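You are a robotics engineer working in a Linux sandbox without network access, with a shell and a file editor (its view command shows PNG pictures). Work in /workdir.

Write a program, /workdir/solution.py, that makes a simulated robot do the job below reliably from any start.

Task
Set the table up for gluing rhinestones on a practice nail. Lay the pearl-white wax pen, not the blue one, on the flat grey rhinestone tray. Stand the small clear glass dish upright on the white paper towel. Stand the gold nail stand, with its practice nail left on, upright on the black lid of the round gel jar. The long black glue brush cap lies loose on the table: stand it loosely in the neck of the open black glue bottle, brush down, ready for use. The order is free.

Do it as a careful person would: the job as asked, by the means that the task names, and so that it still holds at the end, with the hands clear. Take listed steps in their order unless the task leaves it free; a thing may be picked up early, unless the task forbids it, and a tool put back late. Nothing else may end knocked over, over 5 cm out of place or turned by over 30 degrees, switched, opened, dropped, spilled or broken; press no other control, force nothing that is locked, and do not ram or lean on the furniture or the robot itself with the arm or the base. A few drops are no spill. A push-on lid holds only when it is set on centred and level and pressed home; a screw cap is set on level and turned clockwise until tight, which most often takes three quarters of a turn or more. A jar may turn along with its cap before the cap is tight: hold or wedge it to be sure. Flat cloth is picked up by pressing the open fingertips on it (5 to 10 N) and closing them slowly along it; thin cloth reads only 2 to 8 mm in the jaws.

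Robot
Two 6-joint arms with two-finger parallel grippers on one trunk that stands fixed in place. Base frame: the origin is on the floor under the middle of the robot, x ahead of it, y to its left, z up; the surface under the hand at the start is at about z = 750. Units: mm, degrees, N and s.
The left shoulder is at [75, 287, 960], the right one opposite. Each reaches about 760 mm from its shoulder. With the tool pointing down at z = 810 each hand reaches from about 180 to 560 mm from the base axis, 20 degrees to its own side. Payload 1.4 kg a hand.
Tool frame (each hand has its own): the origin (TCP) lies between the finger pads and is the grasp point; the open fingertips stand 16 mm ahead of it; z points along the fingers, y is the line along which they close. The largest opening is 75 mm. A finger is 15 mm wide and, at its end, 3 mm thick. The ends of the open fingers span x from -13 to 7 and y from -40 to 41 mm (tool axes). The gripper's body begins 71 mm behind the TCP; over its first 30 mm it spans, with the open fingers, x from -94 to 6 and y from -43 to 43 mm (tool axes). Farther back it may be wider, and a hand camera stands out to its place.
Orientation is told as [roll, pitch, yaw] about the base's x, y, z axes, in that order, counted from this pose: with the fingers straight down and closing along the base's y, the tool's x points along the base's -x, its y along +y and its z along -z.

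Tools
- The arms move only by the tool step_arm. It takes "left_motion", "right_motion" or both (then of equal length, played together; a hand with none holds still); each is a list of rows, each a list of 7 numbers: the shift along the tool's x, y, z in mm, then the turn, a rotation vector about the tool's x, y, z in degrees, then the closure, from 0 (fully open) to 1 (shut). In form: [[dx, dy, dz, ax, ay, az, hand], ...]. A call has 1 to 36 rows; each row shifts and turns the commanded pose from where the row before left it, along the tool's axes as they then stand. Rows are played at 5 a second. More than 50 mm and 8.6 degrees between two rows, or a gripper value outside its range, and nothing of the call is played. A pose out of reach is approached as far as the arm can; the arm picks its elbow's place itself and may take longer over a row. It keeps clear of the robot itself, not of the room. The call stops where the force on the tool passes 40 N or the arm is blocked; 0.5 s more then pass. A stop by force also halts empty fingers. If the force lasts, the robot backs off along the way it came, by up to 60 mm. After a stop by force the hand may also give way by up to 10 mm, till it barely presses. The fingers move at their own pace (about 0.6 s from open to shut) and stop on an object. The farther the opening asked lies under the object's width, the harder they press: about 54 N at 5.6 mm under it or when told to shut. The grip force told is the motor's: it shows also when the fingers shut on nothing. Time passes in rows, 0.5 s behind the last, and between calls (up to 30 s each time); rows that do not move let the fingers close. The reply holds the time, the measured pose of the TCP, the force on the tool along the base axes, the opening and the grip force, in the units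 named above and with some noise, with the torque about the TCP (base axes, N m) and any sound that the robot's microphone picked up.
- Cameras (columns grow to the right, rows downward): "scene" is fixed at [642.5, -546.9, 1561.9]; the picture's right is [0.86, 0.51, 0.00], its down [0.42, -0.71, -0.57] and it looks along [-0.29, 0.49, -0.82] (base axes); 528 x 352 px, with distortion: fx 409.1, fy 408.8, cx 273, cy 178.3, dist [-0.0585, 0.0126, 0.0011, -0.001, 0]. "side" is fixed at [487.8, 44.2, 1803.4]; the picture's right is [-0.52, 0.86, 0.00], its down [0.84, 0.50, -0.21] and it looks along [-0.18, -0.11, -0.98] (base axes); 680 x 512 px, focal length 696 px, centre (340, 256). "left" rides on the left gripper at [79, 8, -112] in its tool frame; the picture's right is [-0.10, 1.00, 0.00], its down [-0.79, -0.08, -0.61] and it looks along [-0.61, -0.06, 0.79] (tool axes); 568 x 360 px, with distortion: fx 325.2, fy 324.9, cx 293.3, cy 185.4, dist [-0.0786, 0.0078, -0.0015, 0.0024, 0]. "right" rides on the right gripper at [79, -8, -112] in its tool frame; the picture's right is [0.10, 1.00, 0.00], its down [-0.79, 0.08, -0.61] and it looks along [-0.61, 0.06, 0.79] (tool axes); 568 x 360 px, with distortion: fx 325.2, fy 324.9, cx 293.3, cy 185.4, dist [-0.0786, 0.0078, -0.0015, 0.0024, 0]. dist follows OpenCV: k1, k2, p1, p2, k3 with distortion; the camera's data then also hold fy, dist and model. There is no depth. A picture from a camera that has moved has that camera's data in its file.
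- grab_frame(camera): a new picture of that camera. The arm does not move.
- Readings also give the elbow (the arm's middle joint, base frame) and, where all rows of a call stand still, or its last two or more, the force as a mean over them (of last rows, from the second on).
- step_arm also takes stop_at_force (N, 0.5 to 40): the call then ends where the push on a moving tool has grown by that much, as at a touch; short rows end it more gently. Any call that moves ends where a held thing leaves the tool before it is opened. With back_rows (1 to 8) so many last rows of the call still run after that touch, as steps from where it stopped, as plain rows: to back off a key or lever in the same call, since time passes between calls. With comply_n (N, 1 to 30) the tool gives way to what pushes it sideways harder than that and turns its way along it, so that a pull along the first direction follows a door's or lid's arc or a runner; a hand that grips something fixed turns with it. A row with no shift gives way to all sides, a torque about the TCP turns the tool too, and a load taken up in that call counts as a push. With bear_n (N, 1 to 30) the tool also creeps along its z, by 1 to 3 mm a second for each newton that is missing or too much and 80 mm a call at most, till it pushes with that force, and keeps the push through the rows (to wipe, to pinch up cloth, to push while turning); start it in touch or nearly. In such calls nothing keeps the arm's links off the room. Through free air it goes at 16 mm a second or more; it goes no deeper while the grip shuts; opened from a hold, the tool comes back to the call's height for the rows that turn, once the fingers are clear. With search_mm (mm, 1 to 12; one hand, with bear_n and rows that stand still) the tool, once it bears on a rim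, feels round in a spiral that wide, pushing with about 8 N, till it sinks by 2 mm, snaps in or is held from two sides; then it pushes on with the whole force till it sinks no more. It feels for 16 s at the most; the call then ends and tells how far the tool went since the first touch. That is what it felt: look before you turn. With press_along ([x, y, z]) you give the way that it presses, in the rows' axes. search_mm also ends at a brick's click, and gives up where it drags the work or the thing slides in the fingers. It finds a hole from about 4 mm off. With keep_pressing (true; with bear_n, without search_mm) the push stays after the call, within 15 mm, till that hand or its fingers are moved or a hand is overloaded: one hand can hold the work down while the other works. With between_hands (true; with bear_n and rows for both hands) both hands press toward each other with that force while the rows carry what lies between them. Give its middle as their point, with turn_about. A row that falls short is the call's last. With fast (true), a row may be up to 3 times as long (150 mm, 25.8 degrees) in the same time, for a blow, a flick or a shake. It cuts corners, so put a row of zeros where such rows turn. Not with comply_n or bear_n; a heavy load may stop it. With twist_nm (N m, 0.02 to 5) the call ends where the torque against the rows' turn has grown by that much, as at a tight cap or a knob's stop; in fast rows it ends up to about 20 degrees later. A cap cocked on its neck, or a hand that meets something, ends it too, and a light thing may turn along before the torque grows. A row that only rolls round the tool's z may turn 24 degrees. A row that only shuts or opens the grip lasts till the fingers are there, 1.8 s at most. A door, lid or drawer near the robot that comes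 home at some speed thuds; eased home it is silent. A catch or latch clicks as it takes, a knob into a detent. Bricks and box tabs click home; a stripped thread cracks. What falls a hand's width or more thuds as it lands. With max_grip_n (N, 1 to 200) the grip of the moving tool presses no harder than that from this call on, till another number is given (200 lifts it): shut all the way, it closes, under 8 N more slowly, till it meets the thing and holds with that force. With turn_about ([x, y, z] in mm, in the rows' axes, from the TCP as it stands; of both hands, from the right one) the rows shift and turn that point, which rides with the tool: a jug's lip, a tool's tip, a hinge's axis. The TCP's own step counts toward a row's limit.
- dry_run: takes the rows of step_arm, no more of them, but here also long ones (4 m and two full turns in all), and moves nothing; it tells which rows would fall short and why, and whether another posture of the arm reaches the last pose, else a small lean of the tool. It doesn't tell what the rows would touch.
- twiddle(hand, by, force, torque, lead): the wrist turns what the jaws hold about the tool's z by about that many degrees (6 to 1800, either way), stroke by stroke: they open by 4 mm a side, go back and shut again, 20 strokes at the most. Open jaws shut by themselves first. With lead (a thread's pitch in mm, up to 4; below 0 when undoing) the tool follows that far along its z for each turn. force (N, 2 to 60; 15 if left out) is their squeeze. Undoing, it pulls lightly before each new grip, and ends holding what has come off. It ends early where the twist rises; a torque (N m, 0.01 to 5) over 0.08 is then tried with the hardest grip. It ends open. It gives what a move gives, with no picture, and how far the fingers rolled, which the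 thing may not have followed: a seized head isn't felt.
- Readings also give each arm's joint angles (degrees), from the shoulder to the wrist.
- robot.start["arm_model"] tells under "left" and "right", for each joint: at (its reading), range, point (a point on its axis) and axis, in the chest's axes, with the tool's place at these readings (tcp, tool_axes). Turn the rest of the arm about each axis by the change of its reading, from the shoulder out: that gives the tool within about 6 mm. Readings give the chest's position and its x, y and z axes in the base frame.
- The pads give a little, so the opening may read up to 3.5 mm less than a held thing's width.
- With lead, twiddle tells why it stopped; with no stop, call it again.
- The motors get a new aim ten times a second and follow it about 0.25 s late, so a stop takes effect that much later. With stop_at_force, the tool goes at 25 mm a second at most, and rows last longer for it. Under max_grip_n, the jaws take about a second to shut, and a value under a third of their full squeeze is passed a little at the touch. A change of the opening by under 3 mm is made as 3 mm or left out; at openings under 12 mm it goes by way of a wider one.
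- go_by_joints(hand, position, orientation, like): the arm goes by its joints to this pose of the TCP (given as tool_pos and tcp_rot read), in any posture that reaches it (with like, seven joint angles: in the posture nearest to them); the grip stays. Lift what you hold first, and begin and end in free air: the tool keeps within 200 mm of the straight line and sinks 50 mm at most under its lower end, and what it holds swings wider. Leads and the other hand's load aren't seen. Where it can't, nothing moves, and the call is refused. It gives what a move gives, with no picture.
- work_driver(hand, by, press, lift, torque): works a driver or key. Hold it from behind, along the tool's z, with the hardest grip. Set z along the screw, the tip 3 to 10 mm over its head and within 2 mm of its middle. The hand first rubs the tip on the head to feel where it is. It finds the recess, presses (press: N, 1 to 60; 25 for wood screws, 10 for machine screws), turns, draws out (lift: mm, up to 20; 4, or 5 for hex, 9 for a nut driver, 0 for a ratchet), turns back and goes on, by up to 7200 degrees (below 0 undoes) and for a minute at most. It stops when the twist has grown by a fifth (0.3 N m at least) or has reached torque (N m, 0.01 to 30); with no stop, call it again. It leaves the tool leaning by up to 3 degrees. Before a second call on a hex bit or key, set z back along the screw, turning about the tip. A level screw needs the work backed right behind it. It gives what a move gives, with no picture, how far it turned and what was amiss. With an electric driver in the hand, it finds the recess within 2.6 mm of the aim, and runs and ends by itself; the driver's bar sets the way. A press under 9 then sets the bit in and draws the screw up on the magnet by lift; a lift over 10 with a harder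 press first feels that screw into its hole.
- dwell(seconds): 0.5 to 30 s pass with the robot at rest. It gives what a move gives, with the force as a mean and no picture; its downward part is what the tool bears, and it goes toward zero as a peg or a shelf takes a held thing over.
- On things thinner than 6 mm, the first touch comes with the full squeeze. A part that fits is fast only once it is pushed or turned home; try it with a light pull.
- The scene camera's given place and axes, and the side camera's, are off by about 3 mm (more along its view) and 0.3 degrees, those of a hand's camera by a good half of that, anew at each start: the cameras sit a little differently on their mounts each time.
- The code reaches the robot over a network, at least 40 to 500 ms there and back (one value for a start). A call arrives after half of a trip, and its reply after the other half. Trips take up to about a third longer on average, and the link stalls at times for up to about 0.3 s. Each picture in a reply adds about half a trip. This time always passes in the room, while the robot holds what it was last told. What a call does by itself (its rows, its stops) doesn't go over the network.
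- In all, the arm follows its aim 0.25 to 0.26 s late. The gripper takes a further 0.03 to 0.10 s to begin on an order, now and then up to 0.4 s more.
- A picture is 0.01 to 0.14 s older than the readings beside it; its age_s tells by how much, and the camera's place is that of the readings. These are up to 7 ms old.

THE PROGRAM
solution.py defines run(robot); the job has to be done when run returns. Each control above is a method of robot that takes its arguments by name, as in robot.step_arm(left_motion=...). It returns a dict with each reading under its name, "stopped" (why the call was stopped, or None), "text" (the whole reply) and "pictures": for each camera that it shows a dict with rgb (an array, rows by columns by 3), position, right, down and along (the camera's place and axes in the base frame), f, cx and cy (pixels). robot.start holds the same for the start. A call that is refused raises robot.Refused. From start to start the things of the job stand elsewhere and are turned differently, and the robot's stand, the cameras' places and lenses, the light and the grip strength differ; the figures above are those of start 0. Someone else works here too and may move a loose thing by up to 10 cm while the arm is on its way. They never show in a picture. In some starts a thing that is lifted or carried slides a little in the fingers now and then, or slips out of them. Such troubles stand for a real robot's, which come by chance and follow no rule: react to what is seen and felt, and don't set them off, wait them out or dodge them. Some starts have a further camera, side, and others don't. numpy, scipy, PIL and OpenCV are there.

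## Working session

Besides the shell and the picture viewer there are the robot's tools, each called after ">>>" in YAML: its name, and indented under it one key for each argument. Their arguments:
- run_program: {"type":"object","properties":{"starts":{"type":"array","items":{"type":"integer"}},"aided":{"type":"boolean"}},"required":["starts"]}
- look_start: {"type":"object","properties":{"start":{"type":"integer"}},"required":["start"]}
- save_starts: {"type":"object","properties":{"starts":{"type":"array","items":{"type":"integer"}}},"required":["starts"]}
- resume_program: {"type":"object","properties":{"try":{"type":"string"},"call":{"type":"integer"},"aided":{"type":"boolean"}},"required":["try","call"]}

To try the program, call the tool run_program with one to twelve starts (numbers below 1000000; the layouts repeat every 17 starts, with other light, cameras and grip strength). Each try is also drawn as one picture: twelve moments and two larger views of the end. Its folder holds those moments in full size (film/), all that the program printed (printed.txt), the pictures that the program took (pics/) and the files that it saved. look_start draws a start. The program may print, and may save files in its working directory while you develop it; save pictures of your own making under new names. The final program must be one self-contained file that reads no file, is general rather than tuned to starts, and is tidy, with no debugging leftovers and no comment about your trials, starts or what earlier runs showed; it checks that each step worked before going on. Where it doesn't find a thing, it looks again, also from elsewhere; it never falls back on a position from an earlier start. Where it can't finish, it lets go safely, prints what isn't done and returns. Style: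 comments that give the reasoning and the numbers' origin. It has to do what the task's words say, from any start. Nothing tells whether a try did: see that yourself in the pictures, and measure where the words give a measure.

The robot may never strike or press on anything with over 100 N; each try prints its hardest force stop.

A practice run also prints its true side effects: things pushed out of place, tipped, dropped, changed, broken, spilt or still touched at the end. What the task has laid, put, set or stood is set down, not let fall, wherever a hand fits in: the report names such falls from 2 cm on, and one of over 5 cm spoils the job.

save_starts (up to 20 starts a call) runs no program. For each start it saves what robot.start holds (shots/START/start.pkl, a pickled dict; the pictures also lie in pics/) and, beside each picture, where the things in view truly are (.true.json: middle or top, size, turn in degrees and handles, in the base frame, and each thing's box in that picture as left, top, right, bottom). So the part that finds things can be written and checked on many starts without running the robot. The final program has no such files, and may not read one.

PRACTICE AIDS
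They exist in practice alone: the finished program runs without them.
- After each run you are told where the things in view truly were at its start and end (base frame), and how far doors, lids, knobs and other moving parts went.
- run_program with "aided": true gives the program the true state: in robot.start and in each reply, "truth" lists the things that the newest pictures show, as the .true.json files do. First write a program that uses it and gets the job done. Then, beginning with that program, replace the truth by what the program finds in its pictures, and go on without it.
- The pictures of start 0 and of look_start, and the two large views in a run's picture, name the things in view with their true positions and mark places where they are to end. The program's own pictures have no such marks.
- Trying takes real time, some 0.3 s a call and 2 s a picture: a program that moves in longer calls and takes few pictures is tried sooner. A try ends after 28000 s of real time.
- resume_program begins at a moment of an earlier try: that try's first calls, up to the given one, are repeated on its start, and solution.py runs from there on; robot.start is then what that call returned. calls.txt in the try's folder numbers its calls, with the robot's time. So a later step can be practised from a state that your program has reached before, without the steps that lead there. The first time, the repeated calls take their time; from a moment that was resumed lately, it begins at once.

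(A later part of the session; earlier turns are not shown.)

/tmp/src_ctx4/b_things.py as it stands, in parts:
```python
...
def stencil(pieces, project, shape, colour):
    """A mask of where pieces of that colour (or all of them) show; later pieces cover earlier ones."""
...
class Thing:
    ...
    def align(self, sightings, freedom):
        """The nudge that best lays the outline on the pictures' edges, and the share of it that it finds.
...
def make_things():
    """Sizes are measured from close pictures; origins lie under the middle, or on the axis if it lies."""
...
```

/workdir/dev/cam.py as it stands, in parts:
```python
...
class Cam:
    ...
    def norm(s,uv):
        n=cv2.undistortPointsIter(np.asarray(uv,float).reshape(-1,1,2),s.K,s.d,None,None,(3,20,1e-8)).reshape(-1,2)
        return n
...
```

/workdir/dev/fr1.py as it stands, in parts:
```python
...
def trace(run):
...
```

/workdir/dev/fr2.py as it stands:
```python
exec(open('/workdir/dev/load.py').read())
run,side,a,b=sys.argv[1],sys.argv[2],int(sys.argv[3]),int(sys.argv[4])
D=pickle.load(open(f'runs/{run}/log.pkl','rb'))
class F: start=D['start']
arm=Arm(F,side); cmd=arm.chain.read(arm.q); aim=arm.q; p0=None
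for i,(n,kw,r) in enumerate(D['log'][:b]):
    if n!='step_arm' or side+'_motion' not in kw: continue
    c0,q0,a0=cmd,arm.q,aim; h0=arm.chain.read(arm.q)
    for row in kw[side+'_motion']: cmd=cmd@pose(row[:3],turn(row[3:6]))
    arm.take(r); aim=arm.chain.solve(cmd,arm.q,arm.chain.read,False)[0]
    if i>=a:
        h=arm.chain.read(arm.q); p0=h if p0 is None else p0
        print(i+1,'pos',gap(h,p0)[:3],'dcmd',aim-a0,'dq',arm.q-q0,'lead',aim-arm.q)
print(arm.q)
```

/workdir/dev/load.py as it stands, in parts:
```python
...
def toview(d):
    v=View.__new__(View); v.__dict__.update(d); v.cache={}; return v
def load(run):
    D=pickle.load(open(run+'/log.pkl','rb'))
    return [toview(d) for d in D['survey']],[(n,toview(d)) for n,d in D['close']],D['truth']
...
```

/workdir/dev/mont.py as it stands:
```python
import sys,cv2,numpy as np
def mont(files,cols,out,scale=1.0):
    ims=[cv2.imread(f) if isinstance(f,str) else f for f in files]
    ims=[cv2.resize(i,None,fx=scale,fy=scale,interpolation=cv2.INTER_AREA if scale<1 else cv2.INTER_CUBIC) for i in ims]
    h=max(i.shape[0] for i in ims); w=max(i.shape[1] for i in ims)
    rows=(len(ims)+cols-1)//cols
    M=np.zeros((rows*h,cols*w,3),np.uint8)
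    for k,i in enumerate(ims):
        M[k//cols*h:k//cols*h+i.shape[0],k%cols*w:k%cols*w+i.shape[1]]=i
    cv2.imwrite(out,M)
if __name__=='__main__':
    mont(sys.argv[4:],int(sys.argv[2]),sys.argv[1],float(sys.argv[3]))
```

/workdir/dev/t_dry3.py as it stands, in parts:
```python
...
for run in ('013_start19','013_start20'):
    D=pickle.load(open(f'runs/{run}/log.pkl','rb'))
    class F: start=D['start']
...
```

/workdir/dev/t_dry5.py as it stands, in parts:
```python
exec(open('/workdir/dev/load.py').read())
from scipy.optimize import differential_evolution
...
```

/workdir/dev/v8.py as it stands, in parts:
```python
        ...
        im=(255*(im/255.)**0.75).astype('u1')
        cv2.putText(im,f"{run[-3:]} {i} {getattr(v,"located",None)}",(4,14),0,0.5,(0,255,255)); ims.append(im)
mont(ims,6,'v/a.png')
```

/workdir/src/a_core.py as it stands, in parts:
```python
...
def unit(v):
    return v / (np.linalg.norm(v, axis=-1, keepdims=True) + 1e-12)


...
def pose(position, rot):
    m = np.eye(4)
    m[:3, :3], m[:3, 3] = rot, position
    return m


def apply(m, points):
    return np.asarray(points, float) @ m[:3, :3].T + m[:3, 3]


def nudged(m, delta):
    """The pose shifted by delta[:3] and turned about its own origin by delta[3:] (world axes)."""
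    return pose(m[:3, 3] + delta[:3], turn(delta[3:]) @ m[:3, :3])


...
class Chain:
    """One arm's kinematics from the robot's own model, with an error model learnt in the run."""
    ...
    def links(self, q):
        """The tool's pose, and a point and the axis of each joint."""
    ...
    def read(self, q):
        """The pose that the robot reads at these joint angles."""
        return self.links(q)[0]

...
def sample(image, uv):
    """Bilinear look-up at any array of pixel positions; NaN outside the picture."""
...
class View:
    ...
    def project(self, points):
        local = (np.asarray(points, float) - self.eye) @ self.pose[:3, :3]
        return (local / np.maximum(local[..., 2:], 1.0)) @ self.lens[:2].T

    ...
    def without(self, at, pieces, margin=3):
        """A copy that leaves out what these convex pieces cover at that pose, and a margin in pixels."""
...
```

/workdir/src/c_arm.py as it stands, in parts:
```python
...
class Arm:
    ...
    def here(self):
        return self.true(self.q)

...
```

```bash
cd /workdir; for r in 19 21 22 28; do echo == $r; awk '/gauge/{g++} g>0' runs/014_start$r/notes.txt | grep -v "hold \|  bottle" | grep -A1 "land" | grep -v "^--" | head -18 | sed -E 's/\[[0-9]+\|[0-9]+\] +//; s/land [-0-9.]+ \[ *([-0-9.]+) +([-0-9.]+) +([-0-9.]+).*/(\1,\2,\3)/; s/gauge \[ *([-0-9.]+) +([-0-9.]+) +([-0-9.]+).*/GAUGE(\1,\2,\3)/' | tr '\n' ' '; echo; done; python dev/fr2.py 014_start19 right 194 232 | cut -c1-190
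```

```text
== 19
(1.4,1.0,-9.2) (1.5,0.6,-3.2) (1.6,0.5,1.9) GAUGE(0.3,0.5,0.2) (2.3,1.0,-10.2) (2.3,1.2,-4.9) (2.5,1.4,0.6) GAUGE(0.2,0.2,0.4) 
== 21
(1.8,0.6,-9.1) (2.2,0.8,-5.8) (1.8,0.7,-2.4) (1.9,1.0,1.6) GAUGE(0.1,-0.1,-0.4) (2.2,0.9,-11.0) (3.6,1.2,-5.8) (4.0,1.6,-2.5) (2.9,0.6,1.8) GAUGE(0.1,-0.9,0.1) 
== 22
(-0.1,-1.5,-10.7) (1.1,-1.8,-5.6) (1.3,0.2,-1.3) (2.3,-0.3,4.4) GAUGE(1.1,1.1,-0.9) (1.1,-1.7,-6.6) (1.7,-2.3,-1.7) (2.3,-1.0,2.7) GAUGE(0.6,0.1,-0.7) 
== 28
(-0.2,0.2,-10.5) (1.4,0.5,-5.3) (0.8,0.9,-1.3) (0.9,0.7,2.3) GAUGE(-0.3,-0.3,-1.1) (2.0,0.7,-9.1) (2.0,0.3,-6.3) (1.7,1.4,-2.6) (1.3,1.3,-0.4) (1.6,-0.1,2.5) GAUGE(-0.7,-1.5,0.6) 
195 pos [ 0.00  0.00  0.00] dcmd [ 0.01  1.58  0.29 -1.73  0.06  0.02] dq [ 0.00  1.33  0.09 -1.15 -0.06 -0.00] lead [ 0.12  0.18  0.38 -0.38  0.29  0.21]
198 pos [-0.80 -0.50 -5.00] dcmd [-0.11  1.37  0.24 -1.44 -0.02  0.02] dq [ 0.21  1.04  0.43 -1.30  0.59  0.28] lead [-0.20  0.50  0.20 -0.51 -0.32 -0.04]
199 pos [ -0.80  -0.60 -10.20] dcmd [-0.08  1.24  0.29 -1.44 -0.13 -0.13] dq [-0.01  1.44  0.23 -1.56  0.02 -0.02] lead [-0.27  0.30  0.25 -0.40 -0.47 -0.16]
200 pos [ -1.10  -0.70 -15.60] dcmd [-0.05  1.49  0.22 -1.64 -0.13 -0.07] dq [-0.00  1.61  0.44 -2.16 -0.02  0.01] lead [-0.32  0.18  0.04  0.12 -0.58 -0.24]
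205 pos [  0.00  -1.10 -19.50] dcmd [-0.07  1.32  0.21 -1.63 -0.13 -0.07] dq [-0.23  1.36  0.05 -1.45 -0.28 -0.27] lead [-0.17  0.14  0.19 -0.06 -0.43 -0.04]
208 pos [  0.80  -1.20 -20.10] dcmd [-0.17  0.73 -0.16 -0.62 -0.13 -0.25] dq [-0.08  0.40  0.07 -0.71 -0.01 -0.00] lead [-0.26  0.47 -0.04  0.03 -0.54 -0.29]
211 pos [  1.30  -0.80 -20.20] dcmd [-0.11  0.48  0.24 -1.07 -0.19  0.01] dq [-0.11  0.28 -0.06 -0.35 -0.37 -0.30] lead [-0.26  0.66  0.26 -0.68 -0.36  0.01]
214 pos [  1.60  -0.60 -20.60] dcmd [-0.11  0.16  0.22 -0.66 -0.15  0.32] dq [-0.11  0.45  0.18 -1.03 -0.23  0.21] lead [-0.26  0.36  0.30 -0.32 -0.28  0.12]
217 pos [  2.10  -0.10 -20.50] dcmd [-0.05  0.48  0.18 -0.71 -0.08  0.20] dq [ 0.05  0.35  0.21 -1.08  0.06  0.08] lead [-0.36  0.50  0.26  0.05 -0.42  0.24]
220 pos [  4.20   1.40 -20.00] dcmd [-0.06  1.05  0.33 -1.76 -0.10  0.10] dq [-0.17  0.98  0.07 -2.11 -0.55  0.00] lead [-0.25  0.56  0.52  0.40  0.02  0.34]
223 pos [  1.70  -0.40 -20.40] dcmd [-0.04 -1.93  0.11  0.65  0.19  0.03] dq [-0.06 -0.55  0.47  0.46  0.06  0.15] lead [-0.23 -0.82  0.16  0.59  0.16  0.22]
226 pos [  1.70  -0.50 -20.40] dcmd [-0.04 -0.06 -0.20  0.18  0.08 -0.18] dq [-0.02 -0.01  0.01  0.00 -0.02 -0.01] lead [-0.25 -0.87 -0.05  0.77  0.26  0.05]
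229 pos [  1.70  -0.60 -20.20] dcmd [-0.08  0.02  0.16 -0.58 -0.21  0.13] dq [-0.01 -0.00  0.09 -0.21  0.03  0.15] lead [-0.31 -0.84  0.02  0.40  0.01  0.04]
232 pos [  2.70  -0.20 -20.80] dcmd [-0.04  2.20  0.10 -1.34  0.00 -0.17] dq [-0.00  0.66  0.14 -1.33  0.03 -0.01] lead [-0.35  0.70 -0.02  0.39 -0.01 -0.12]
[ 26.89  15.64 155.40 -51.70  61.29 -17.98]
```

```bash
cd /workdir; cat > dev/v9.py <<'E'
exec(open('/workdir/dev/load.py').read())
TH={t.name:t for t in make_things()}
ims=[]
run=sys.argv[1]
D=pickle.load(open(f'runs/{run}/log.pkl','rb'))
for i in map(int,sys.argv[2:]):
    d=D['snaps'][i]; v=toview(d); neck=d['poses']['bottle'][:3,3]+[0,0,52]
    sc=v.lens[0,0]/np.linalg.norm(neck-v.eye); zoom=8/sc; lo=v.project(neck)-np.array([125,200])/zoom
    im=cv2.warpAffine(v.rgb,np.array([[zoom,0,-lo[0]*zoom],[0,zoom,-lo[1]*zoom]]),(250,400),flags=cv2.INTER_CUBIC)[...,::-1].copy()
    im=np.ascontiguousarray((255*(im/255.)**0.7).astype('u1')[::-1,::-1])
    cv2.putText(im,f"{run[-3:]} {i}",(4,14),0,0.5,(0,255,255)); ims.append(im)
mont(ims,6,'v/a.png')
E
python dev/v9.py 014_start19 60 62 94 96 124 126 61 63 95 97 125 127
```

```text
(no output)
```

View /workdir/v/a.png

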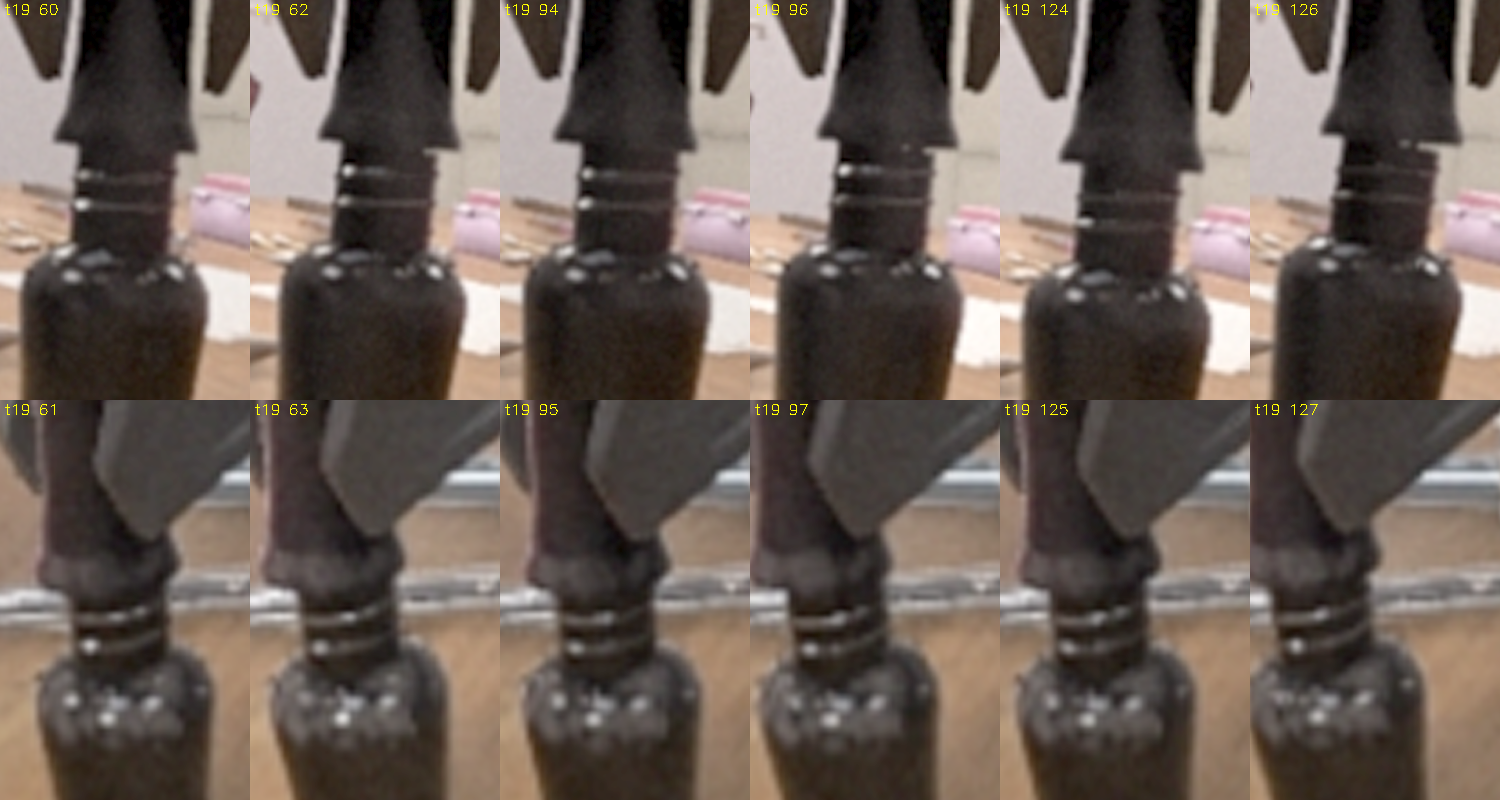

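```bash
cd /workdir; cat > dev/t_g.py <<'E'
exec(open('/workdir/dev/load.py').read())
TH={t.name:t for t in make_things()}; cap,bottle=TH['cap'],TH['bottle']
def draw(v,items,centre,px=6,size=(250,520)):
    sc=v.lens[0,0]/np.linalg.norm(centre-v.eye); zoom=px/sc; lo=v.project(centre)-np.array(size)/2/zoom
    W=np.array([[zoom,0,-lo[0]*zoom],[0,zoom,-lo[1]*zoom]])
    im=cv2.warpAffine(v.rgb,W,size,flags=cv2.INTER_CUBIC)[...,::-1]; im=(255*(im/255.)**0.7).astype('u1').copy()
    for t,at,col in items:
        m=stencil(t.pieces,lambda p:(v.project(apply(at,p))-lo)*zoom,im.shape[:2],'all')
        for c in cv2.findContours(m,cv2.RETR_LIST,cv2.CHAIN_APPROX_NONE)[0]:
            for x,y in c[::3,0]: im[y,x]=col
    return np.ascontiguousarray(im[::-1,::-1])
if __name__=='__main__':
    run=sys.argv[1]; D=pickle.load(open(f'runs/{run}/log.pkl','rb')); ims=[]
    for i in map(int,sys.argv[2:]):
        d=D['snaps'][i]; v=toview(d); B=d['poses']['bottle']
        side=[s for s,a in d['arms'].items() if a[2]][0]; here,w,_,hold=d['arms'][side]; at=here@hold
        sh,q=bottle.align([(v.without(at,cap.shape[:4],2),B)],np.c_[2.5*v.pose[:3,:2].T,np.zeros((2,3))])
        print(i,sh[:3],q)
        ims.append(draw(v,[(bottle,nudged(B,sh),(0,255,0)),(cap,at,(0,255,255))],B[:3,3]+[0,0,42]))
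    mont(ims,6,'v/a.png')
E
python dev/t_g.py 014_start19 60 62 120 122 124 126 61 63 121 123 125 127
```

```text
60 [-0.26  0.12  0.08] 0.44377996625691435
62 [ 0.49 -0.60  1.87] 0.37911448445353474
120 [ 0.46 -0.08 -0.78] 0.44589216058904474
122 [-0.05  0.03 -0.02] 0.4613951569670564
124 [ 0.36  0.22 -2.20] 0.4428031834359405
126 [-0.29 -0.38  2.67] 0.2580772209846252
61 [ 0.81  0.33 -0.07] 0.5061202199835526
63 [ 1.93  0.70  0.22] 0.34375866254170734
121 [ 2.67  1.03  0.00] 0.49113999611420156
123 [ 2.67  1.03 -0.00] 0.4947669469013115
125 [ 2.91  1.12  0.04] 0.47867319035657585
127 [ 3.39  1.13  0.82] 0.20033906430614237
```

View /workdir/v/a.png

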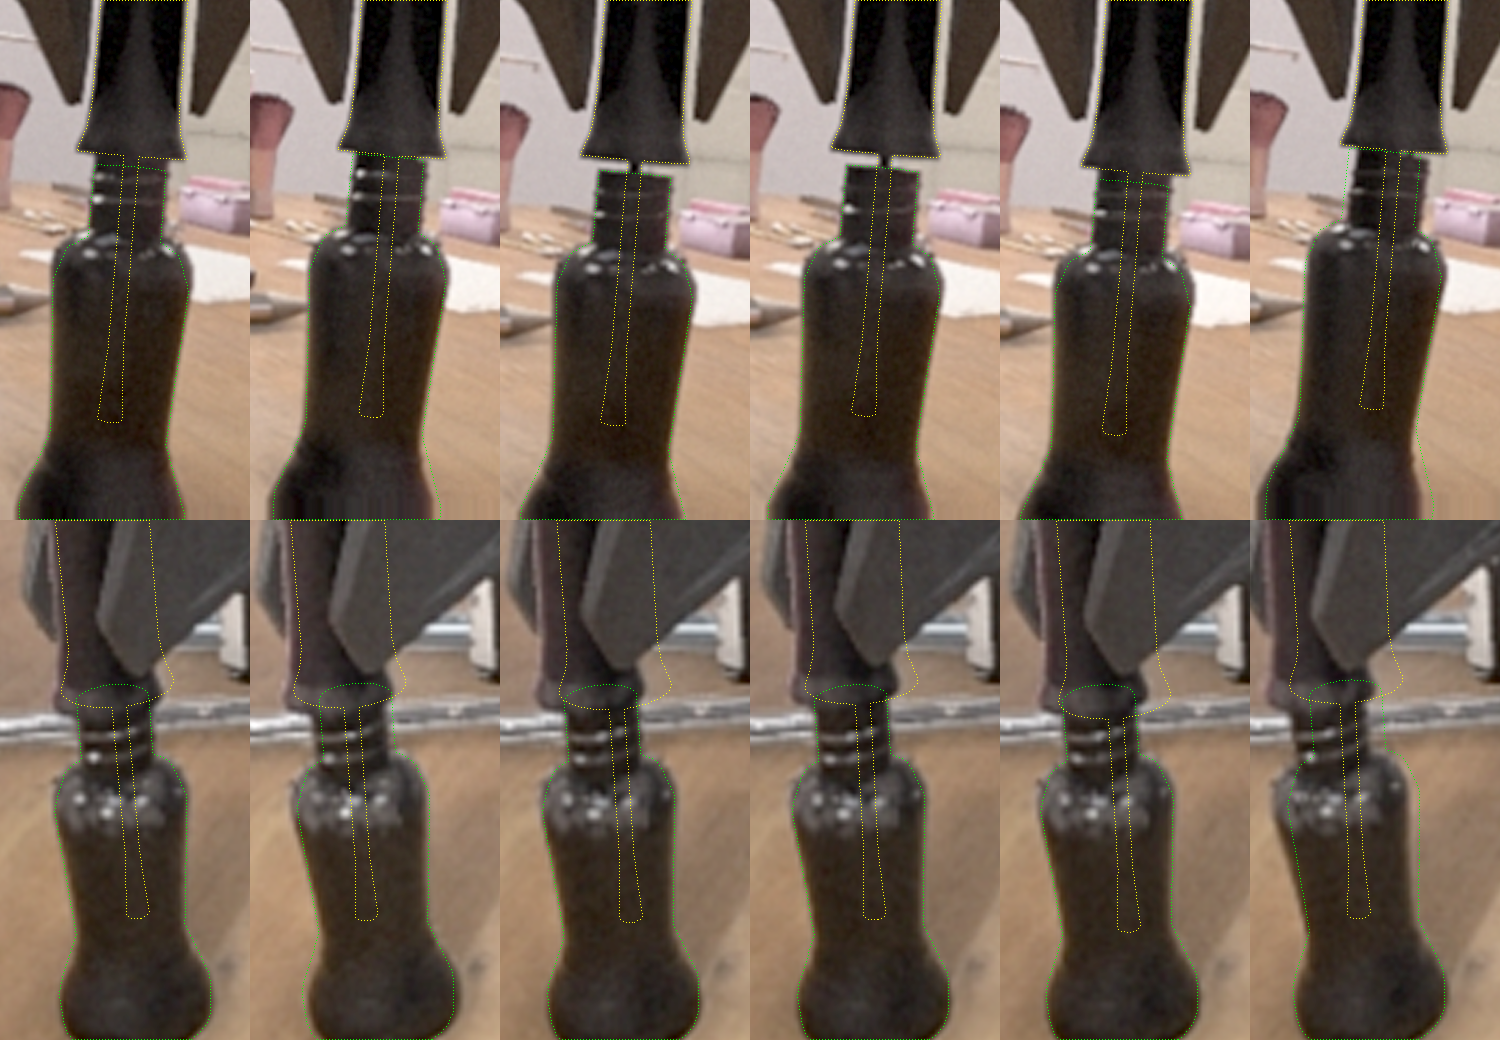

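```bash
cd /workdir; cat > dev/t_g2.py <<'E'
exec(open('/workdir/dev/t_g.py').read().split("if __name__")[0])
NECK=56.2
def gauge(views,at,B,side,mode):
    sightings=[]; out=[]
    for view in views:
        ray=unit(B[:3,3]+NECK*UP-view.eye); across=unit(np.cross(ray,UP))
        if mode==0: freedom=np.c_[2.5*view.pose[:3,:2].T,np.zeros((2,3))]
        else: freedom=np.r_[np.c_[[2.5*across,2*np.cross(across,ray),3*ray],np.zeros((3,3))],[np.r_[0,0,0,2*np.cross(UP,across)]]]
        sh,q=bottle.align([(view.without(at,cap.shape[:4],2),B)],freedom)
        seen=nudged(B,sh); d=apply(seen,NECK*UP)-apply(B,NECK*UP); d-=ray*(ray@d)*mode
        sightings.append((view.without(seen,bottle.shape,2),nudged(at,np.r_[d,0,0,0]))); out.append((seen,q,sh@np.r_[ray,0,0,0],np.linalg.norm(sh[3:])))
    freedom=np.r_[2.5*np.eye(6)[:3],[np.r_[0,0,0,2*side],np.r_[0,0,0,0.5*np.cross(side,UP)]]]
    n,q=cap.align(sightings,freedom)
    return B[:3,3]+NECK*UP-apply(nudged(at,n),[-7.2,0,0]),q,out
if __name__=='__main__':
    run=sys.argv[1]; D=pickle.load(open(f'runs/{run}/log.pkl','rb')); ims=[]
    for i in range(int(sys.argv[2]),int(sys.argv[3]),2):
        d=D['snaps'][i]; B=d['poses']['bottle']; V=[toview(D['snaps'][i+1]),toview(d)]
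        side=[s for s,a in d['arms'].items() if a[2]][0]; here,w,_,hold=d['arms'][side]; at=here@hold
        m0=gauge(V,at,B,here[:3,1],0)[0]; m,q,out=gauge(V,at,B,here[:3,1],1)
        print(i,m0,m,f'{q:.2f}',' | '.join(f'q{o[1]:.2f} along {o[2]:.1f} tilt {o[3]:.1f}' for o in out))
E
python dev/t_g2.py 014_start19 48 70; python dev/t_g2.py 014_start19 116 132
```

```text
48 [ 2.21  1.04 -5.12] [ 1.91  0.57 -4.99] 0.65 q0.52 along 0.8 tilt 0.9 | q0.50 along -2.3 tilt 0.3
50 [ 2.16  0.73 -4.97] [ 1.90  0.47 -4.95] 0.65 q0.51 along 0.8 tilt 0.9 | q0.51 along -2.0 tilt 0.2
52 [ 2.22  0.26 -2.19] [ 2.16  0.40 -1.37] 0.59 q0.52 along 0.6 tilt 0.2 | q0.51 along -1.9 tilt 0.0
54 [ 1.69  0.59 -2.23] [ 1.61  0.21 -0.93] 0.59 q0.51 along 1.2 tilt 0.1 | q0.52 along -2.3 tilt 0.3
56 [ 1.17  0.23 -1.74] [ 1.21  0.01 -1.23] 0.56 q0.51 along 0.1 tilt 0.1 | q0.50 along -2.6 tilt 0.2
58 [ 0.92  0.43 -2.17] [ 0.69 -0.20 -0.82] 0.61 q0.51 along 0.7 tilt 0.2 | q0.51 along -2.9 tilt 0.2
60 [-0.06 -0.09 -2.17] [-0.15 -0.43 -1.96] 0.56 q0.51 along 0.7 tilt 0.1 | q0.47 along -2.0 tilt 0.2
62 [-1.60 -1.61 -0.34] [-0.53 -0.58 -0.86] 0.47 q0.52 along 0.2 tilt 2.5 | q0.46 along -0.7 tilt 1.2
64 [ 0.55 -0.65 -2.44] [ 0.41 -1.11 -0.98] 0.64 q0.51 along 1.4 tilt 0.1 | q0.49 along -3.4 tilt 0.1
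66 [ 0.60 -0.41 -2.03] [ 0.39 -1.15 -1.90] 0.55 q0.51 along 1.3 tilt 0.1 | q0.46 along -1.0 tilt 0.3
68 [ 0.44 -0.53 -1.93] [ 0.52 -0.66 -2.06] 0.54 q0.51 along -0.3 tilt 0.1 | q0.48 along -0.6 tilt 0.3
116 [ 0.28 -0.23 -2.04] [ 0.18 -0.45 -0.55] 0.59 q0.49 along 1.6 tilt 0.1 | q0.51 along -3.3 tilt 0.1
118 [-0.99 -1.02 -0.18] [ 0.13 -0.22 -0.76] 0.44 q0.49 along 0.3 tilt 2.6 | q0.47 along -0.4 tilt 1.4
120 [-0.55 -1.43 -2.26] [-0.37 -1.10 -2.36] 0.61 q0.49 along -0.8 tilt 0.1 | q0.53 along -3.9 tilt 0.2
122 [-0.41 -0.13 -2.46] [-0.36 -0.22 -2.56] 0.56 q0.50 along -0.8 tilt 0.1 | q0.50 along -2.5 tilt 0.0
124 [-0.29  0.14 -2.36] [ 0.04  0.34 -1.89] 0.55 q0.49 along 0.4 tilt 0.6 | q0.48 along -1.6 tilt 0.5
126 [-2.79 -2.04 -0.53] [-0.17  0.68 -0.61] 0.43 q0.48 along 0.9 tilt 3.8 | q0.46 along -0.9 tilt 2.6
128 [-2.10 -0.71 -2.22] [-1.43 -0.04 -2.14] 0.54 q0.48 along 0.4 tilt 1.6 | q0.51 along -1.6 tilt 0.7
130 [ 0.82  1.01 -2.42] [ 0.92  1.05 -2.33] 0.93 q0.49 along 0.1 tilt 0.2 | q0.50 along -2.1 tilt 0.1
```

```bash
cd /workdir; cat > dev/t_g3.py <<'E'
exec(open('/workdir/dev/t_g2.py').read().split("if __name__")[0])
ims=[]
for run,i in (('014_start19',14),('014_start21',14),('014_start22',12),('014_start28',12),('012_start20',13),('012_start32',13)):
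    D=pickle.load(open(f'runs/{run}/log.pkl','rb'))
    while D['snaps'][i]['opening']>30 or 'located' in D['snaps'][i]: i+=1
    d=D['snaps'][i]; B=d['poses']['bottle']; v=toview(d)
    side=[s for s,a in d['arms'].items() if a[2]][0]; here,w,_,hold=d['arms'][side]; at=here@hold
    seen,q,al,t=gauge([v],at,B,here[:3,1],1)[2][0]; print(run,i,q,al,t,v.eye[2]-750)
    ray=unit((seen[:3,3]-v.eye)*[1,1,0]); ac=np.cross(ray,UP)
    x,z=np.meshgrid(np.arange(-15,15,1/8.3),np.arange(60,-5,-1/12))
    P=seen[:3,3]+x[...,None]*ac+z[...,None]*seen[:3,2]
    im=sample(v.rgb.astype('f4'),v.project(P)); im=(255*(np.nan_to_num(im)/255.)**0.7).astype('u1')[...,::-1].copy()
    def pr(p):
        p=apply(seen,p); r=p-v.eye; p=v.eye+r*((seen[:3,3]-v.eye)@ray/(r@ray))[:,None]-seen[:3,3]
        return np.c_[(p@ac+15)*8.3,(60-p@seen[:3,2])*12]
    m=stencil(bottle.pieces,pr,im.shape[:2],'all')
    for c in cv2.findContours(m,cv2.RETR_LIST,cv2.CHAIN_APPROX_NONE)[0]:
        for a,b in c[::4,0]: im[b,a]=(0,255,0)
    for h in range(0,60,5): cv2.putText(im,str(h),(0,(60-h)*12+3),0,0.35,(0,255,255))
    ims.append(im)
mont(ims,6,'v/a.png')
E
python dev/t_g3.py
```

```text
Traceback (most recent call last):
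  File "/workdir/dev/t_g3.py", line 1, in <module>
    exec(open('/workdir/dev/t_g2.py').read().split("if __name__")[0])
    ~~~~^^^^^^^^^^^^^^^^^^^^^^^^^^^^^^^^^^^^^^^^^^^^^^^^^^^^^^^^^^^^^
  File "<string>", line 1
    exec(open('/workdir/dev/t_g.py').read().split("
                                                  ^
SyntaxError: unterminated string literal (detected at line 1)
```

View /workdir/v/a.png

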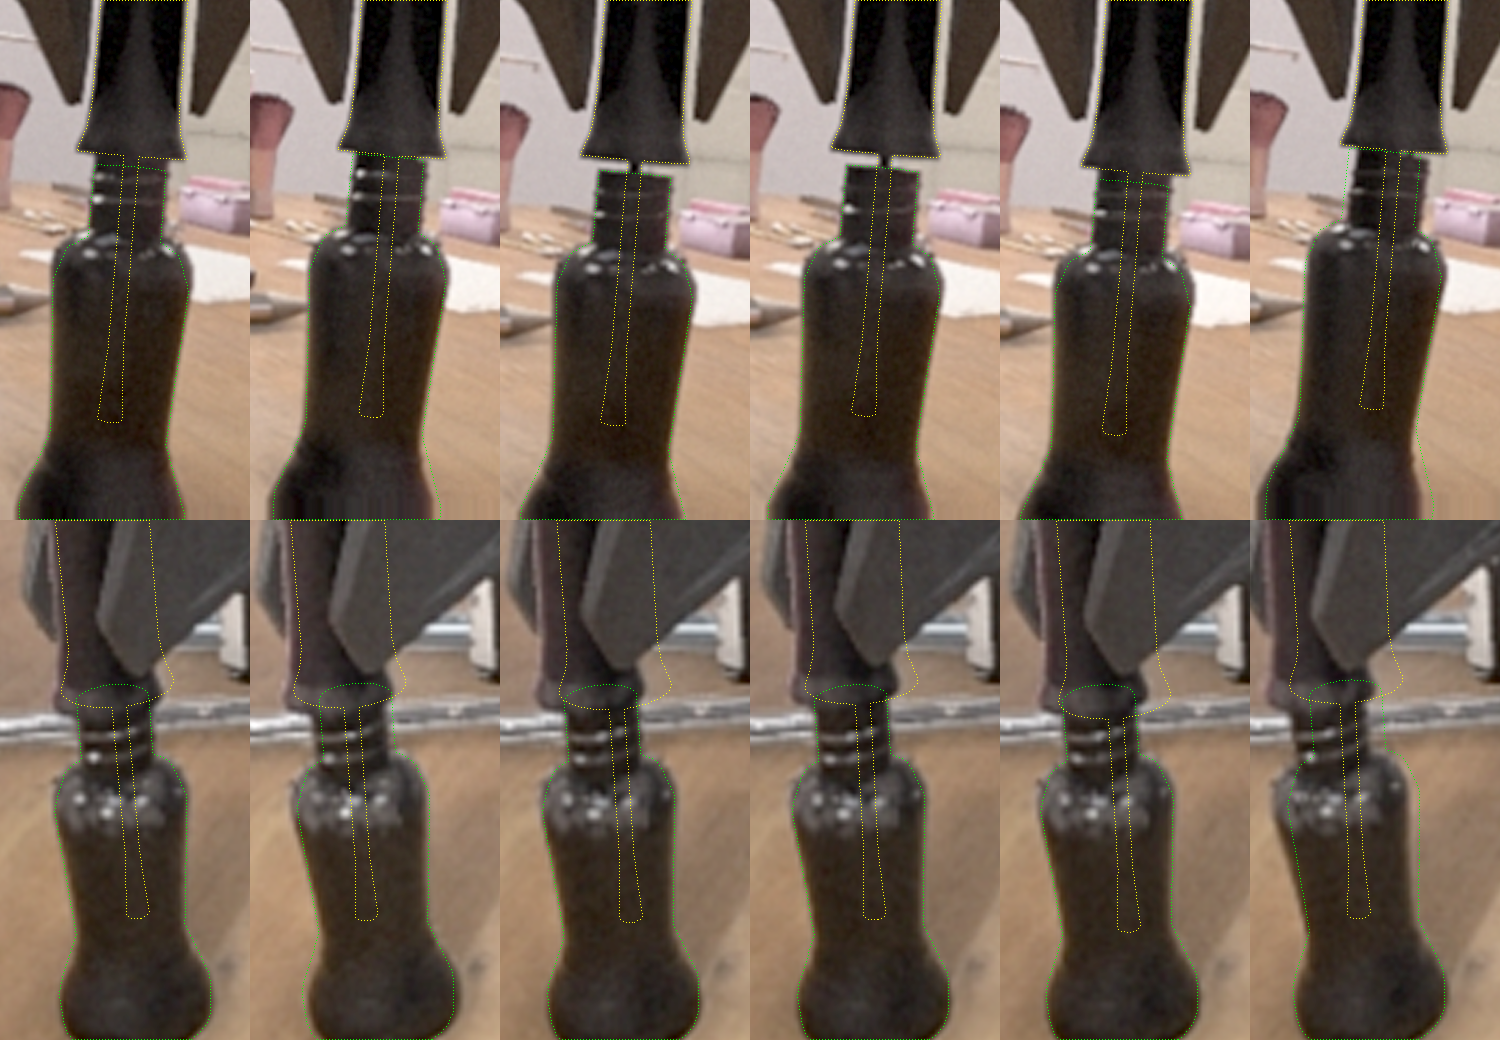

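```bash
cd /workdir; sed -i '1s/.*/exec(open("\/workdir\/dev\/t_g2.py").read().rsplit("\\nif __name__",1)[0])/' dev/t_g3.py; python dev/t_g3.py
```

```text
014_start19 14 0.3696538485013522 -2.332781007127712 0.036972723537406035 108.84234243000685
014_start21 14 0.3665020984152089 -0.7176120217740789 0.03153741761248603 109.84062586547986
014_start22 12 0.2761309305826823 0.12608248723700155 0.405501108832932 113.04628149888799
014_start28 12 0.3463132430096062 0.3914180373836411 0.091030494886301 113.22859533033818
012_start20 13 0.3750023763687884 -0.6099285405020648 1.020670869887434 113.38330367536832
012_start32 13 0.20367268721262613 0.04513018915908461 0.21220515136454923 115.1790080074154
```

View /workdir/v/a.png

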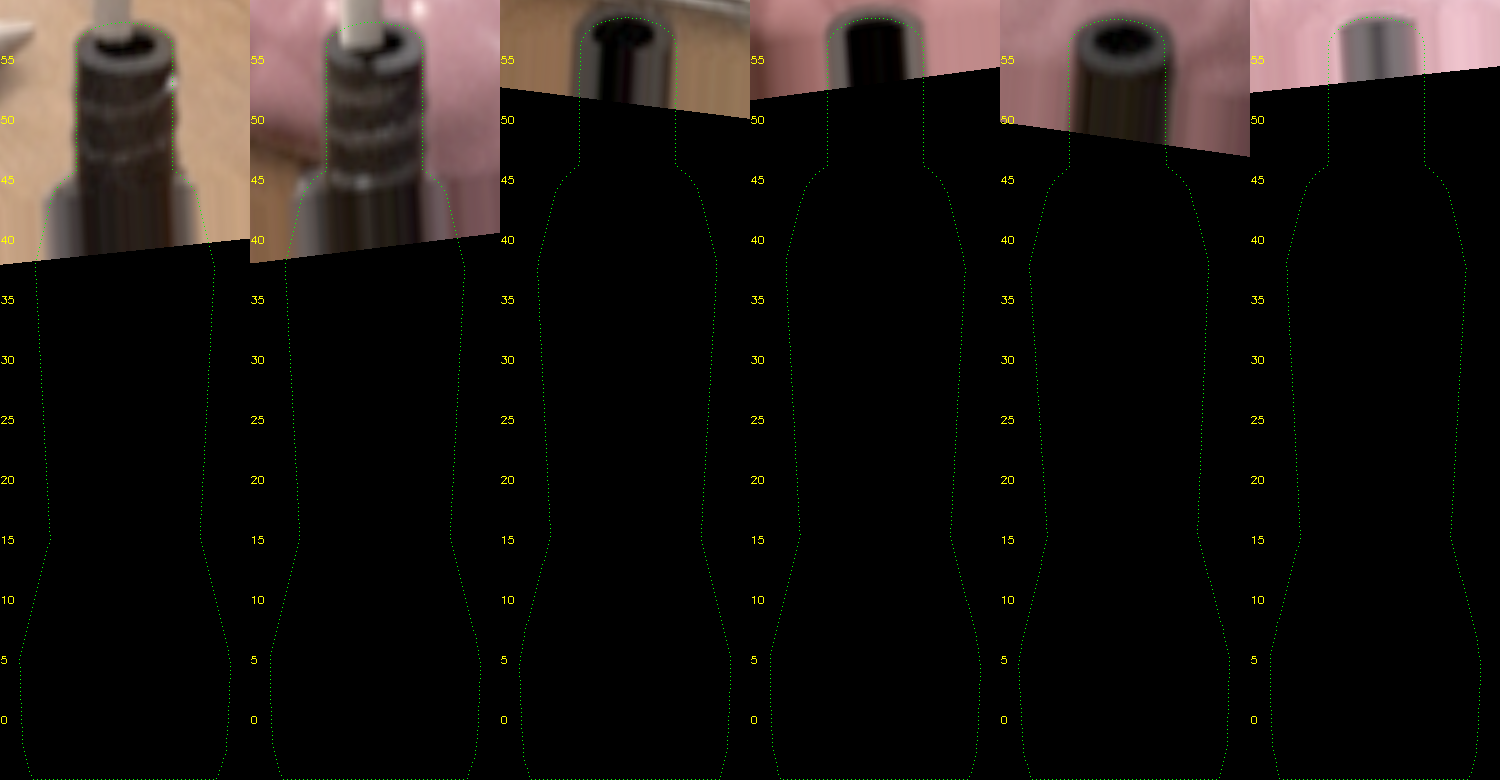

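```bash
cd /workdir; sed -i "s/for run,i in .*/for run,i in (('014_start19',48),('014_start21',84),('014_start22',36),('014_start28',24),('012_start20',21),('012_start32',23)):/" dev/t_g3.py; python dev/t_g3.py
```

```text
014_start19 48 0.49640494019445713 -2.3384739305761837 0.3416931182014062 70.01240784667095
014_start21 84 0.45903444120468195 -2.2198507068818794 0.08021821544926429 73.52765210434598
014_start22 36 0.4668119841930913 -1.1802571384749985 0.35672387221000146 67.63993040460787
014_start28 24 0.4472316345433608 -3.501716582757171 0.013231537828245033 71.7354149014061
012_start20 21 0.4155123006328677 0.0860823321275307 0.09123205320760329 69.24561720795373
012_start32 23 0.4818976307643279 -1.718912441566292 0.04429381832666881 70.31852158122445
```

View /workdir/v/a.png

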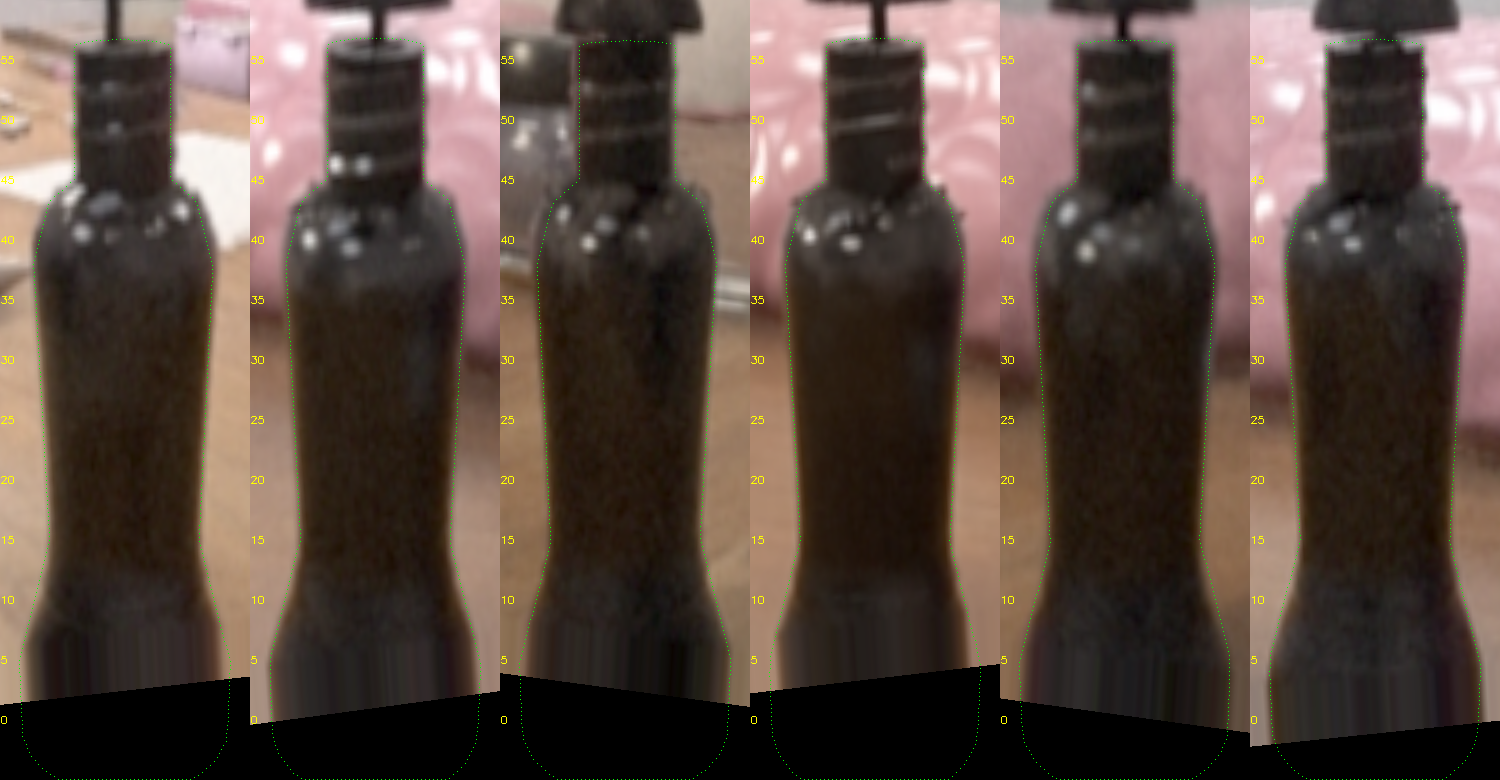

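```bash
cd /workdir; cat > dev/t_g4.py <<'E'
exec(open('/workdir/dev/t_g.py').read().split("if __name__")[0])
NECK=56.2
def neck_in(view,at,B):
    ray=unit(B[:3,3]+NECK*UP-view.eye); across=unit(np.cross(ray,UP))
    freedom=np.r_[np.c_[[2.5*across,2*np.cross(across,ray),3*ray],np.zeros((3,3))],[np.r_[0,0,0,2*np.cross(UP,across)]]]
    sh,q=bottle.align([(view.without(at,cap.shape[:4],2),B)],freedom)
    seen=nudged(B,sh); d=apply(seen,NECK*UP)-apply(B,NECK*UP)
    return seen,d-ray*(ray@d),across,q,np.linalg.norm(sh[3:])
def gauge(own,obs,at,B,side):
    seen,d,across,q0,t0=neck_in(own,at,B)
    at=nudged(at,np.r_[-across*(across@d),0,0,0])
    seen,d,_,q1,t1=neck_in(obs,at,B)
    freedom=np.r_[np.c_[[2.5*np.cross(across,UP),2*UP],np.zeros((2,3))],[np.r_[0,0,0,2*side]]]
    n,q=cap.align([(obs.without(seen,bottle.shape,2),nudged(at,np.r_[d,0,0,0]))],freedom)
    at=nudged(at,n); return B[:3,3]+NECK*UP-apply(at,[-7.2,0,0]),B[:3,3]+NECK*UP-apply(at,[-47.5,0,0]),q,q0,q1,t1,n[3:]@side
run=sys.argv[1]; D=pickle.load(open(f'runs/{run}/log.pkl','rb')); ims=[]
for i in range(int(sys.argv[2]),int(sys.argv[3]),2):
    d=D['snaps'][i]; B=d['poses']['bottle']
    side=[s for s,a in d['arms'].items() if a[2]][0]; here,w,_,hold=d['arms'][side]; at=here@hold
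    c,t,*r=gauge(toview(d),toview(D['snaps'][i+1]),at,B,here[:3,1])
    print(i,c if c[2]>-20 else t,np.array(r))
E
python dev/t_g4.py 014_start19 12 70; python dev/t_g4.py 014_start19 116 132
```

```text
12 [ 4.09  3.39 -6.94] [ 0.31  0.43  0.52  0.12  2.09]
14 [ 3.07  2.13 -1.82] [ 0.41  0.37  0.52  0.13  0.01]
16 [ 2.87  1.52  0.05] [ 0.46  0.38  0.50  0.05  0.32]
18 [ 1.14  0.38 -0.12] [ 0.48  0.43  0.49  0.05 -0.10]
20 [ 1.06  0.29 -0.69] [ 0.47  0.42  0.50  0.13  0.08]
22 [ 0.99  0.07 -0.93] [ 0.48  0.39  0.50  0.20 -0.13]
24 [ 0.54 -0.01 -1.89] [ 0.49  0.42  0.51  0.20  0.11]
26 [ 1.10  0.20  1.48] [ 0.47  0.39  0.49  0.14 -0.20]
28 [ 2.49  1.23  1.98] [ 0.46  0.40  0.50  0.19  0.38]
30 [ 0.04 -0.05 -1.66] [ 0.46  0.41  0.49  0.17 -0.06]
32 [-1.71 -0.71 -0.08] [ 0.45  0.40  0.48  0.13 -0.27]
34 [ 0.60  0.14 -0.09] [ 0.47  0.41  0.49  0.21  0.33]
36 [ 0.93  0.44 -0.22] [ 0.48  0.40  0.49  0.12 -0.09]
38 [ 0.17  0.19 -2.65] [ 0.46  0.46  0.51  0.12  0.15]
40 [-2.20 -1.17 -1.46] [ 0.48  0.43  0.50  0.16 -0.28]
42 [ 0.27 -0.00  0.66] [ 0.47  0.43  0.49  0.14  0.29]
44 [ 0.79  0.41  3.94] [ 0.47  0.38  0.49  0.15  0.30]
46 [  2.42   0.89  20.07] [ 0.49  0.51  0.48  0.09  0.30]
48 [ 1.88  0.63 -5.08] [ 0.54  0.50  0.52  0.89 -0.18]
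50 [ 1.89  0.43 -5.01] [ 0.51  0.51  0.51  0.90 -0.18]
52 [ 2.21  0.38 -1.35] [ 0.46  0.51  0.52  0.17  0.08]
54 [ 1.74  0.17 -1.24] [ 0.42  0.52  0.51  0.14  0.39]
56 [ 1.26  0.15 -1.13] [ 0.38  0.50  0.51  0.09  0.03]
58 [ 0.69 -0.25 -1.16] [ 0.47  0.51  0.51  0.18 -0.66]
60 [-0.17 -0.38 -2.18] [ 0.37  0.47  0.51  0.13  0.04]
62 [-0.51 -0.78 -0.37] [ 0.40  0.46  0.52  2.53 -0.57]
64 [ 0.29 -1.01 -0.58] [ 0.58  0.49  0.51  0.10 -0.52]
66 [ 0.41 -1.09 -0.86] [ 0.47  0.46  0.51  0.12 -0.28]
68 [ 0.42 -0.92 -0.95] [ 0.41  0.48  0.52  0.14 -0.91]
116 [ 0.17 -0.50  0.40] [ 0.46  0.51  0.49  0.10 -0.48]
118 [ 0.21 -0.32  0.07] [ 0.37  0.47  0.49  2.56 -0.12]
120 [-0.38 -1.29 -0.35] [ 0.49  0.53  0.49  0.07 -0.39]
122 [-0.33 -0.21 -0.93] [ 0.39  0.50  0.50  0.06  0.44]
124 [-0.13 -0.11  0.60] [ 0.43  0.48  0.49  0.60  0.02]
126 [-0.02  0.36 -2.85] [ 0.30  0.46  0.49  3.81  0.31]
128 [-1.44 -0.17 -0.02] [ 0.40  0.51  0.48  1.55  0.09]
130 [ 0.98  1.11 -2.65] [ 0.39  0.50  0.49  0.10  0.59]
```

```bash
cd /workdir; cat > dev/fr3.py <<'E'
exec(open('/workdir/dev/fr1.py').read().split("if __name__")[0])
data=[]
for run in sorted(glob.glob('runs/01[24]_start*')):
    T=trace(run[5:]); D=pickle.load(open(run+'/log.pkl','rb'))
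    for side in T:
        ch=Chain(D['start'],side); seq=[]
        for r in T[side]:
            if not r['own'] or len(r['path'])<2: continue
            tool,pts,ax=ch.links(r['q']); J=np.radians(np.cross(ax,tool[:3,3]-pts)).T
            last=r['path'][-1]-r['path'][max(0,len(r['path'])-3)]
            small=np.abs(r['path'][-1]-r['path'][0]).max()<3.5
            seq.append((small,r['q']-r['q0'],r['path'][-1]-r['q'],J,last,r['path'][0]-r['q0'],r['path'][-1]-r['path'][0],r['q']))
        data.append(seq)
pickle.dump(data,open('/tmp/fr3.pkl','wb'))
E
python dev/fr3.py; cat > dev/fr4.py <<'E'
exec(open('/workdir/dev/load.py').read())
data=pickle.load(open('/tmp/fr3.pkl','rb'))
def ev(F,g,glong,show=False):
    E=[];EJ=[]
    for seq in data:
        c=np.zeros(6)
        for small,dq,res,J,last,res0,dc,q in seq:
            s=np.sign(dq if small else last); mv=np.abs(dq if small else last)>0.12
            e=(res-s*F-c)*mv
            if small and mv[1] and abs((J@dq)[2])>1.2: E.append(J@e); EJ.append(np.where(mv,e,np.nan))
            c=c+(g if small else glong)*e
    E=np.array(E); return np.sqrt((E[:,:2]**2).sum(1).mean()),np.sqrt((E[:,2]**2).mean()),np.sqrt(np.nanmean(np.array(EJ)**2,0)),len(E)
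F=np.array([0.2,0.6,0.3,0.2,0.2,0.2])
for g,gl in ((0,0),(0.3,0),(0.5,0),(0.3,0.3),(0.5,0.5),(0.8,0.5),(1,1)): print(g,gl,*ev(F,g,gl))
for g in (0,0.5):
    r=minimize(lambda x:ev(x,g,g)[0]+0.3*ev(x,g,g)[1],F,method='Powell',options=dict(maxiter=3)); print(g,r.x,ev(r.x,g,g))
E
python dev/fr4.py
```

```text
0 0 1.7540446460545294 1.965095304683456 [ 0.21  0.25  0.30  0.46  0.30  0.21] 296
0.3 0 1.4060037905028526 1.8799031173146366 [ 0.22  0.26  0.27  0.32  0.30  0.22] 296
0.5 0 1.4894590127440743 2.03471506163552 [ 0.24  0.28  0.29  0.34  0.31  0.24] 296
0.3 0.3 1.36721421278363 1.752546175472753 [ 0.21  0.25  0.28  0.30  0.28  0.19] 296
0.5 0.5 1.424567613917109 1.8788210577585982 [ 0.23  0.27  0.30  0.31  0.29  0.21] 296
0.8 0.5 1.5833523224051174 2.0949277493861693 [ 0.26  0.29  0.32  0.34  0.31  0.23] 296
1 1 1.7944605416892265 2.258703821661253 [ 0.29  0.32  0.36  0.37  0.34  0.27] 296
0 [ 0.04  0.61  0.21  0.30  0.06  0.50] (np.float64(1.574523555139283), np.float64(1.8347169167062267), array([ 0.18,  0.25,  0.27,  0.44,  0.29,  0.39]), 296)
0.5 [ 0.02  0.74  0.24  0.18  0.01  0.37] (np.float64(1.1880167624837945), np.float64(1.7138053085130833), array([ 0.16,  0.28,  0.28,  0.31,  0.22,  0.36]), 296)
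```

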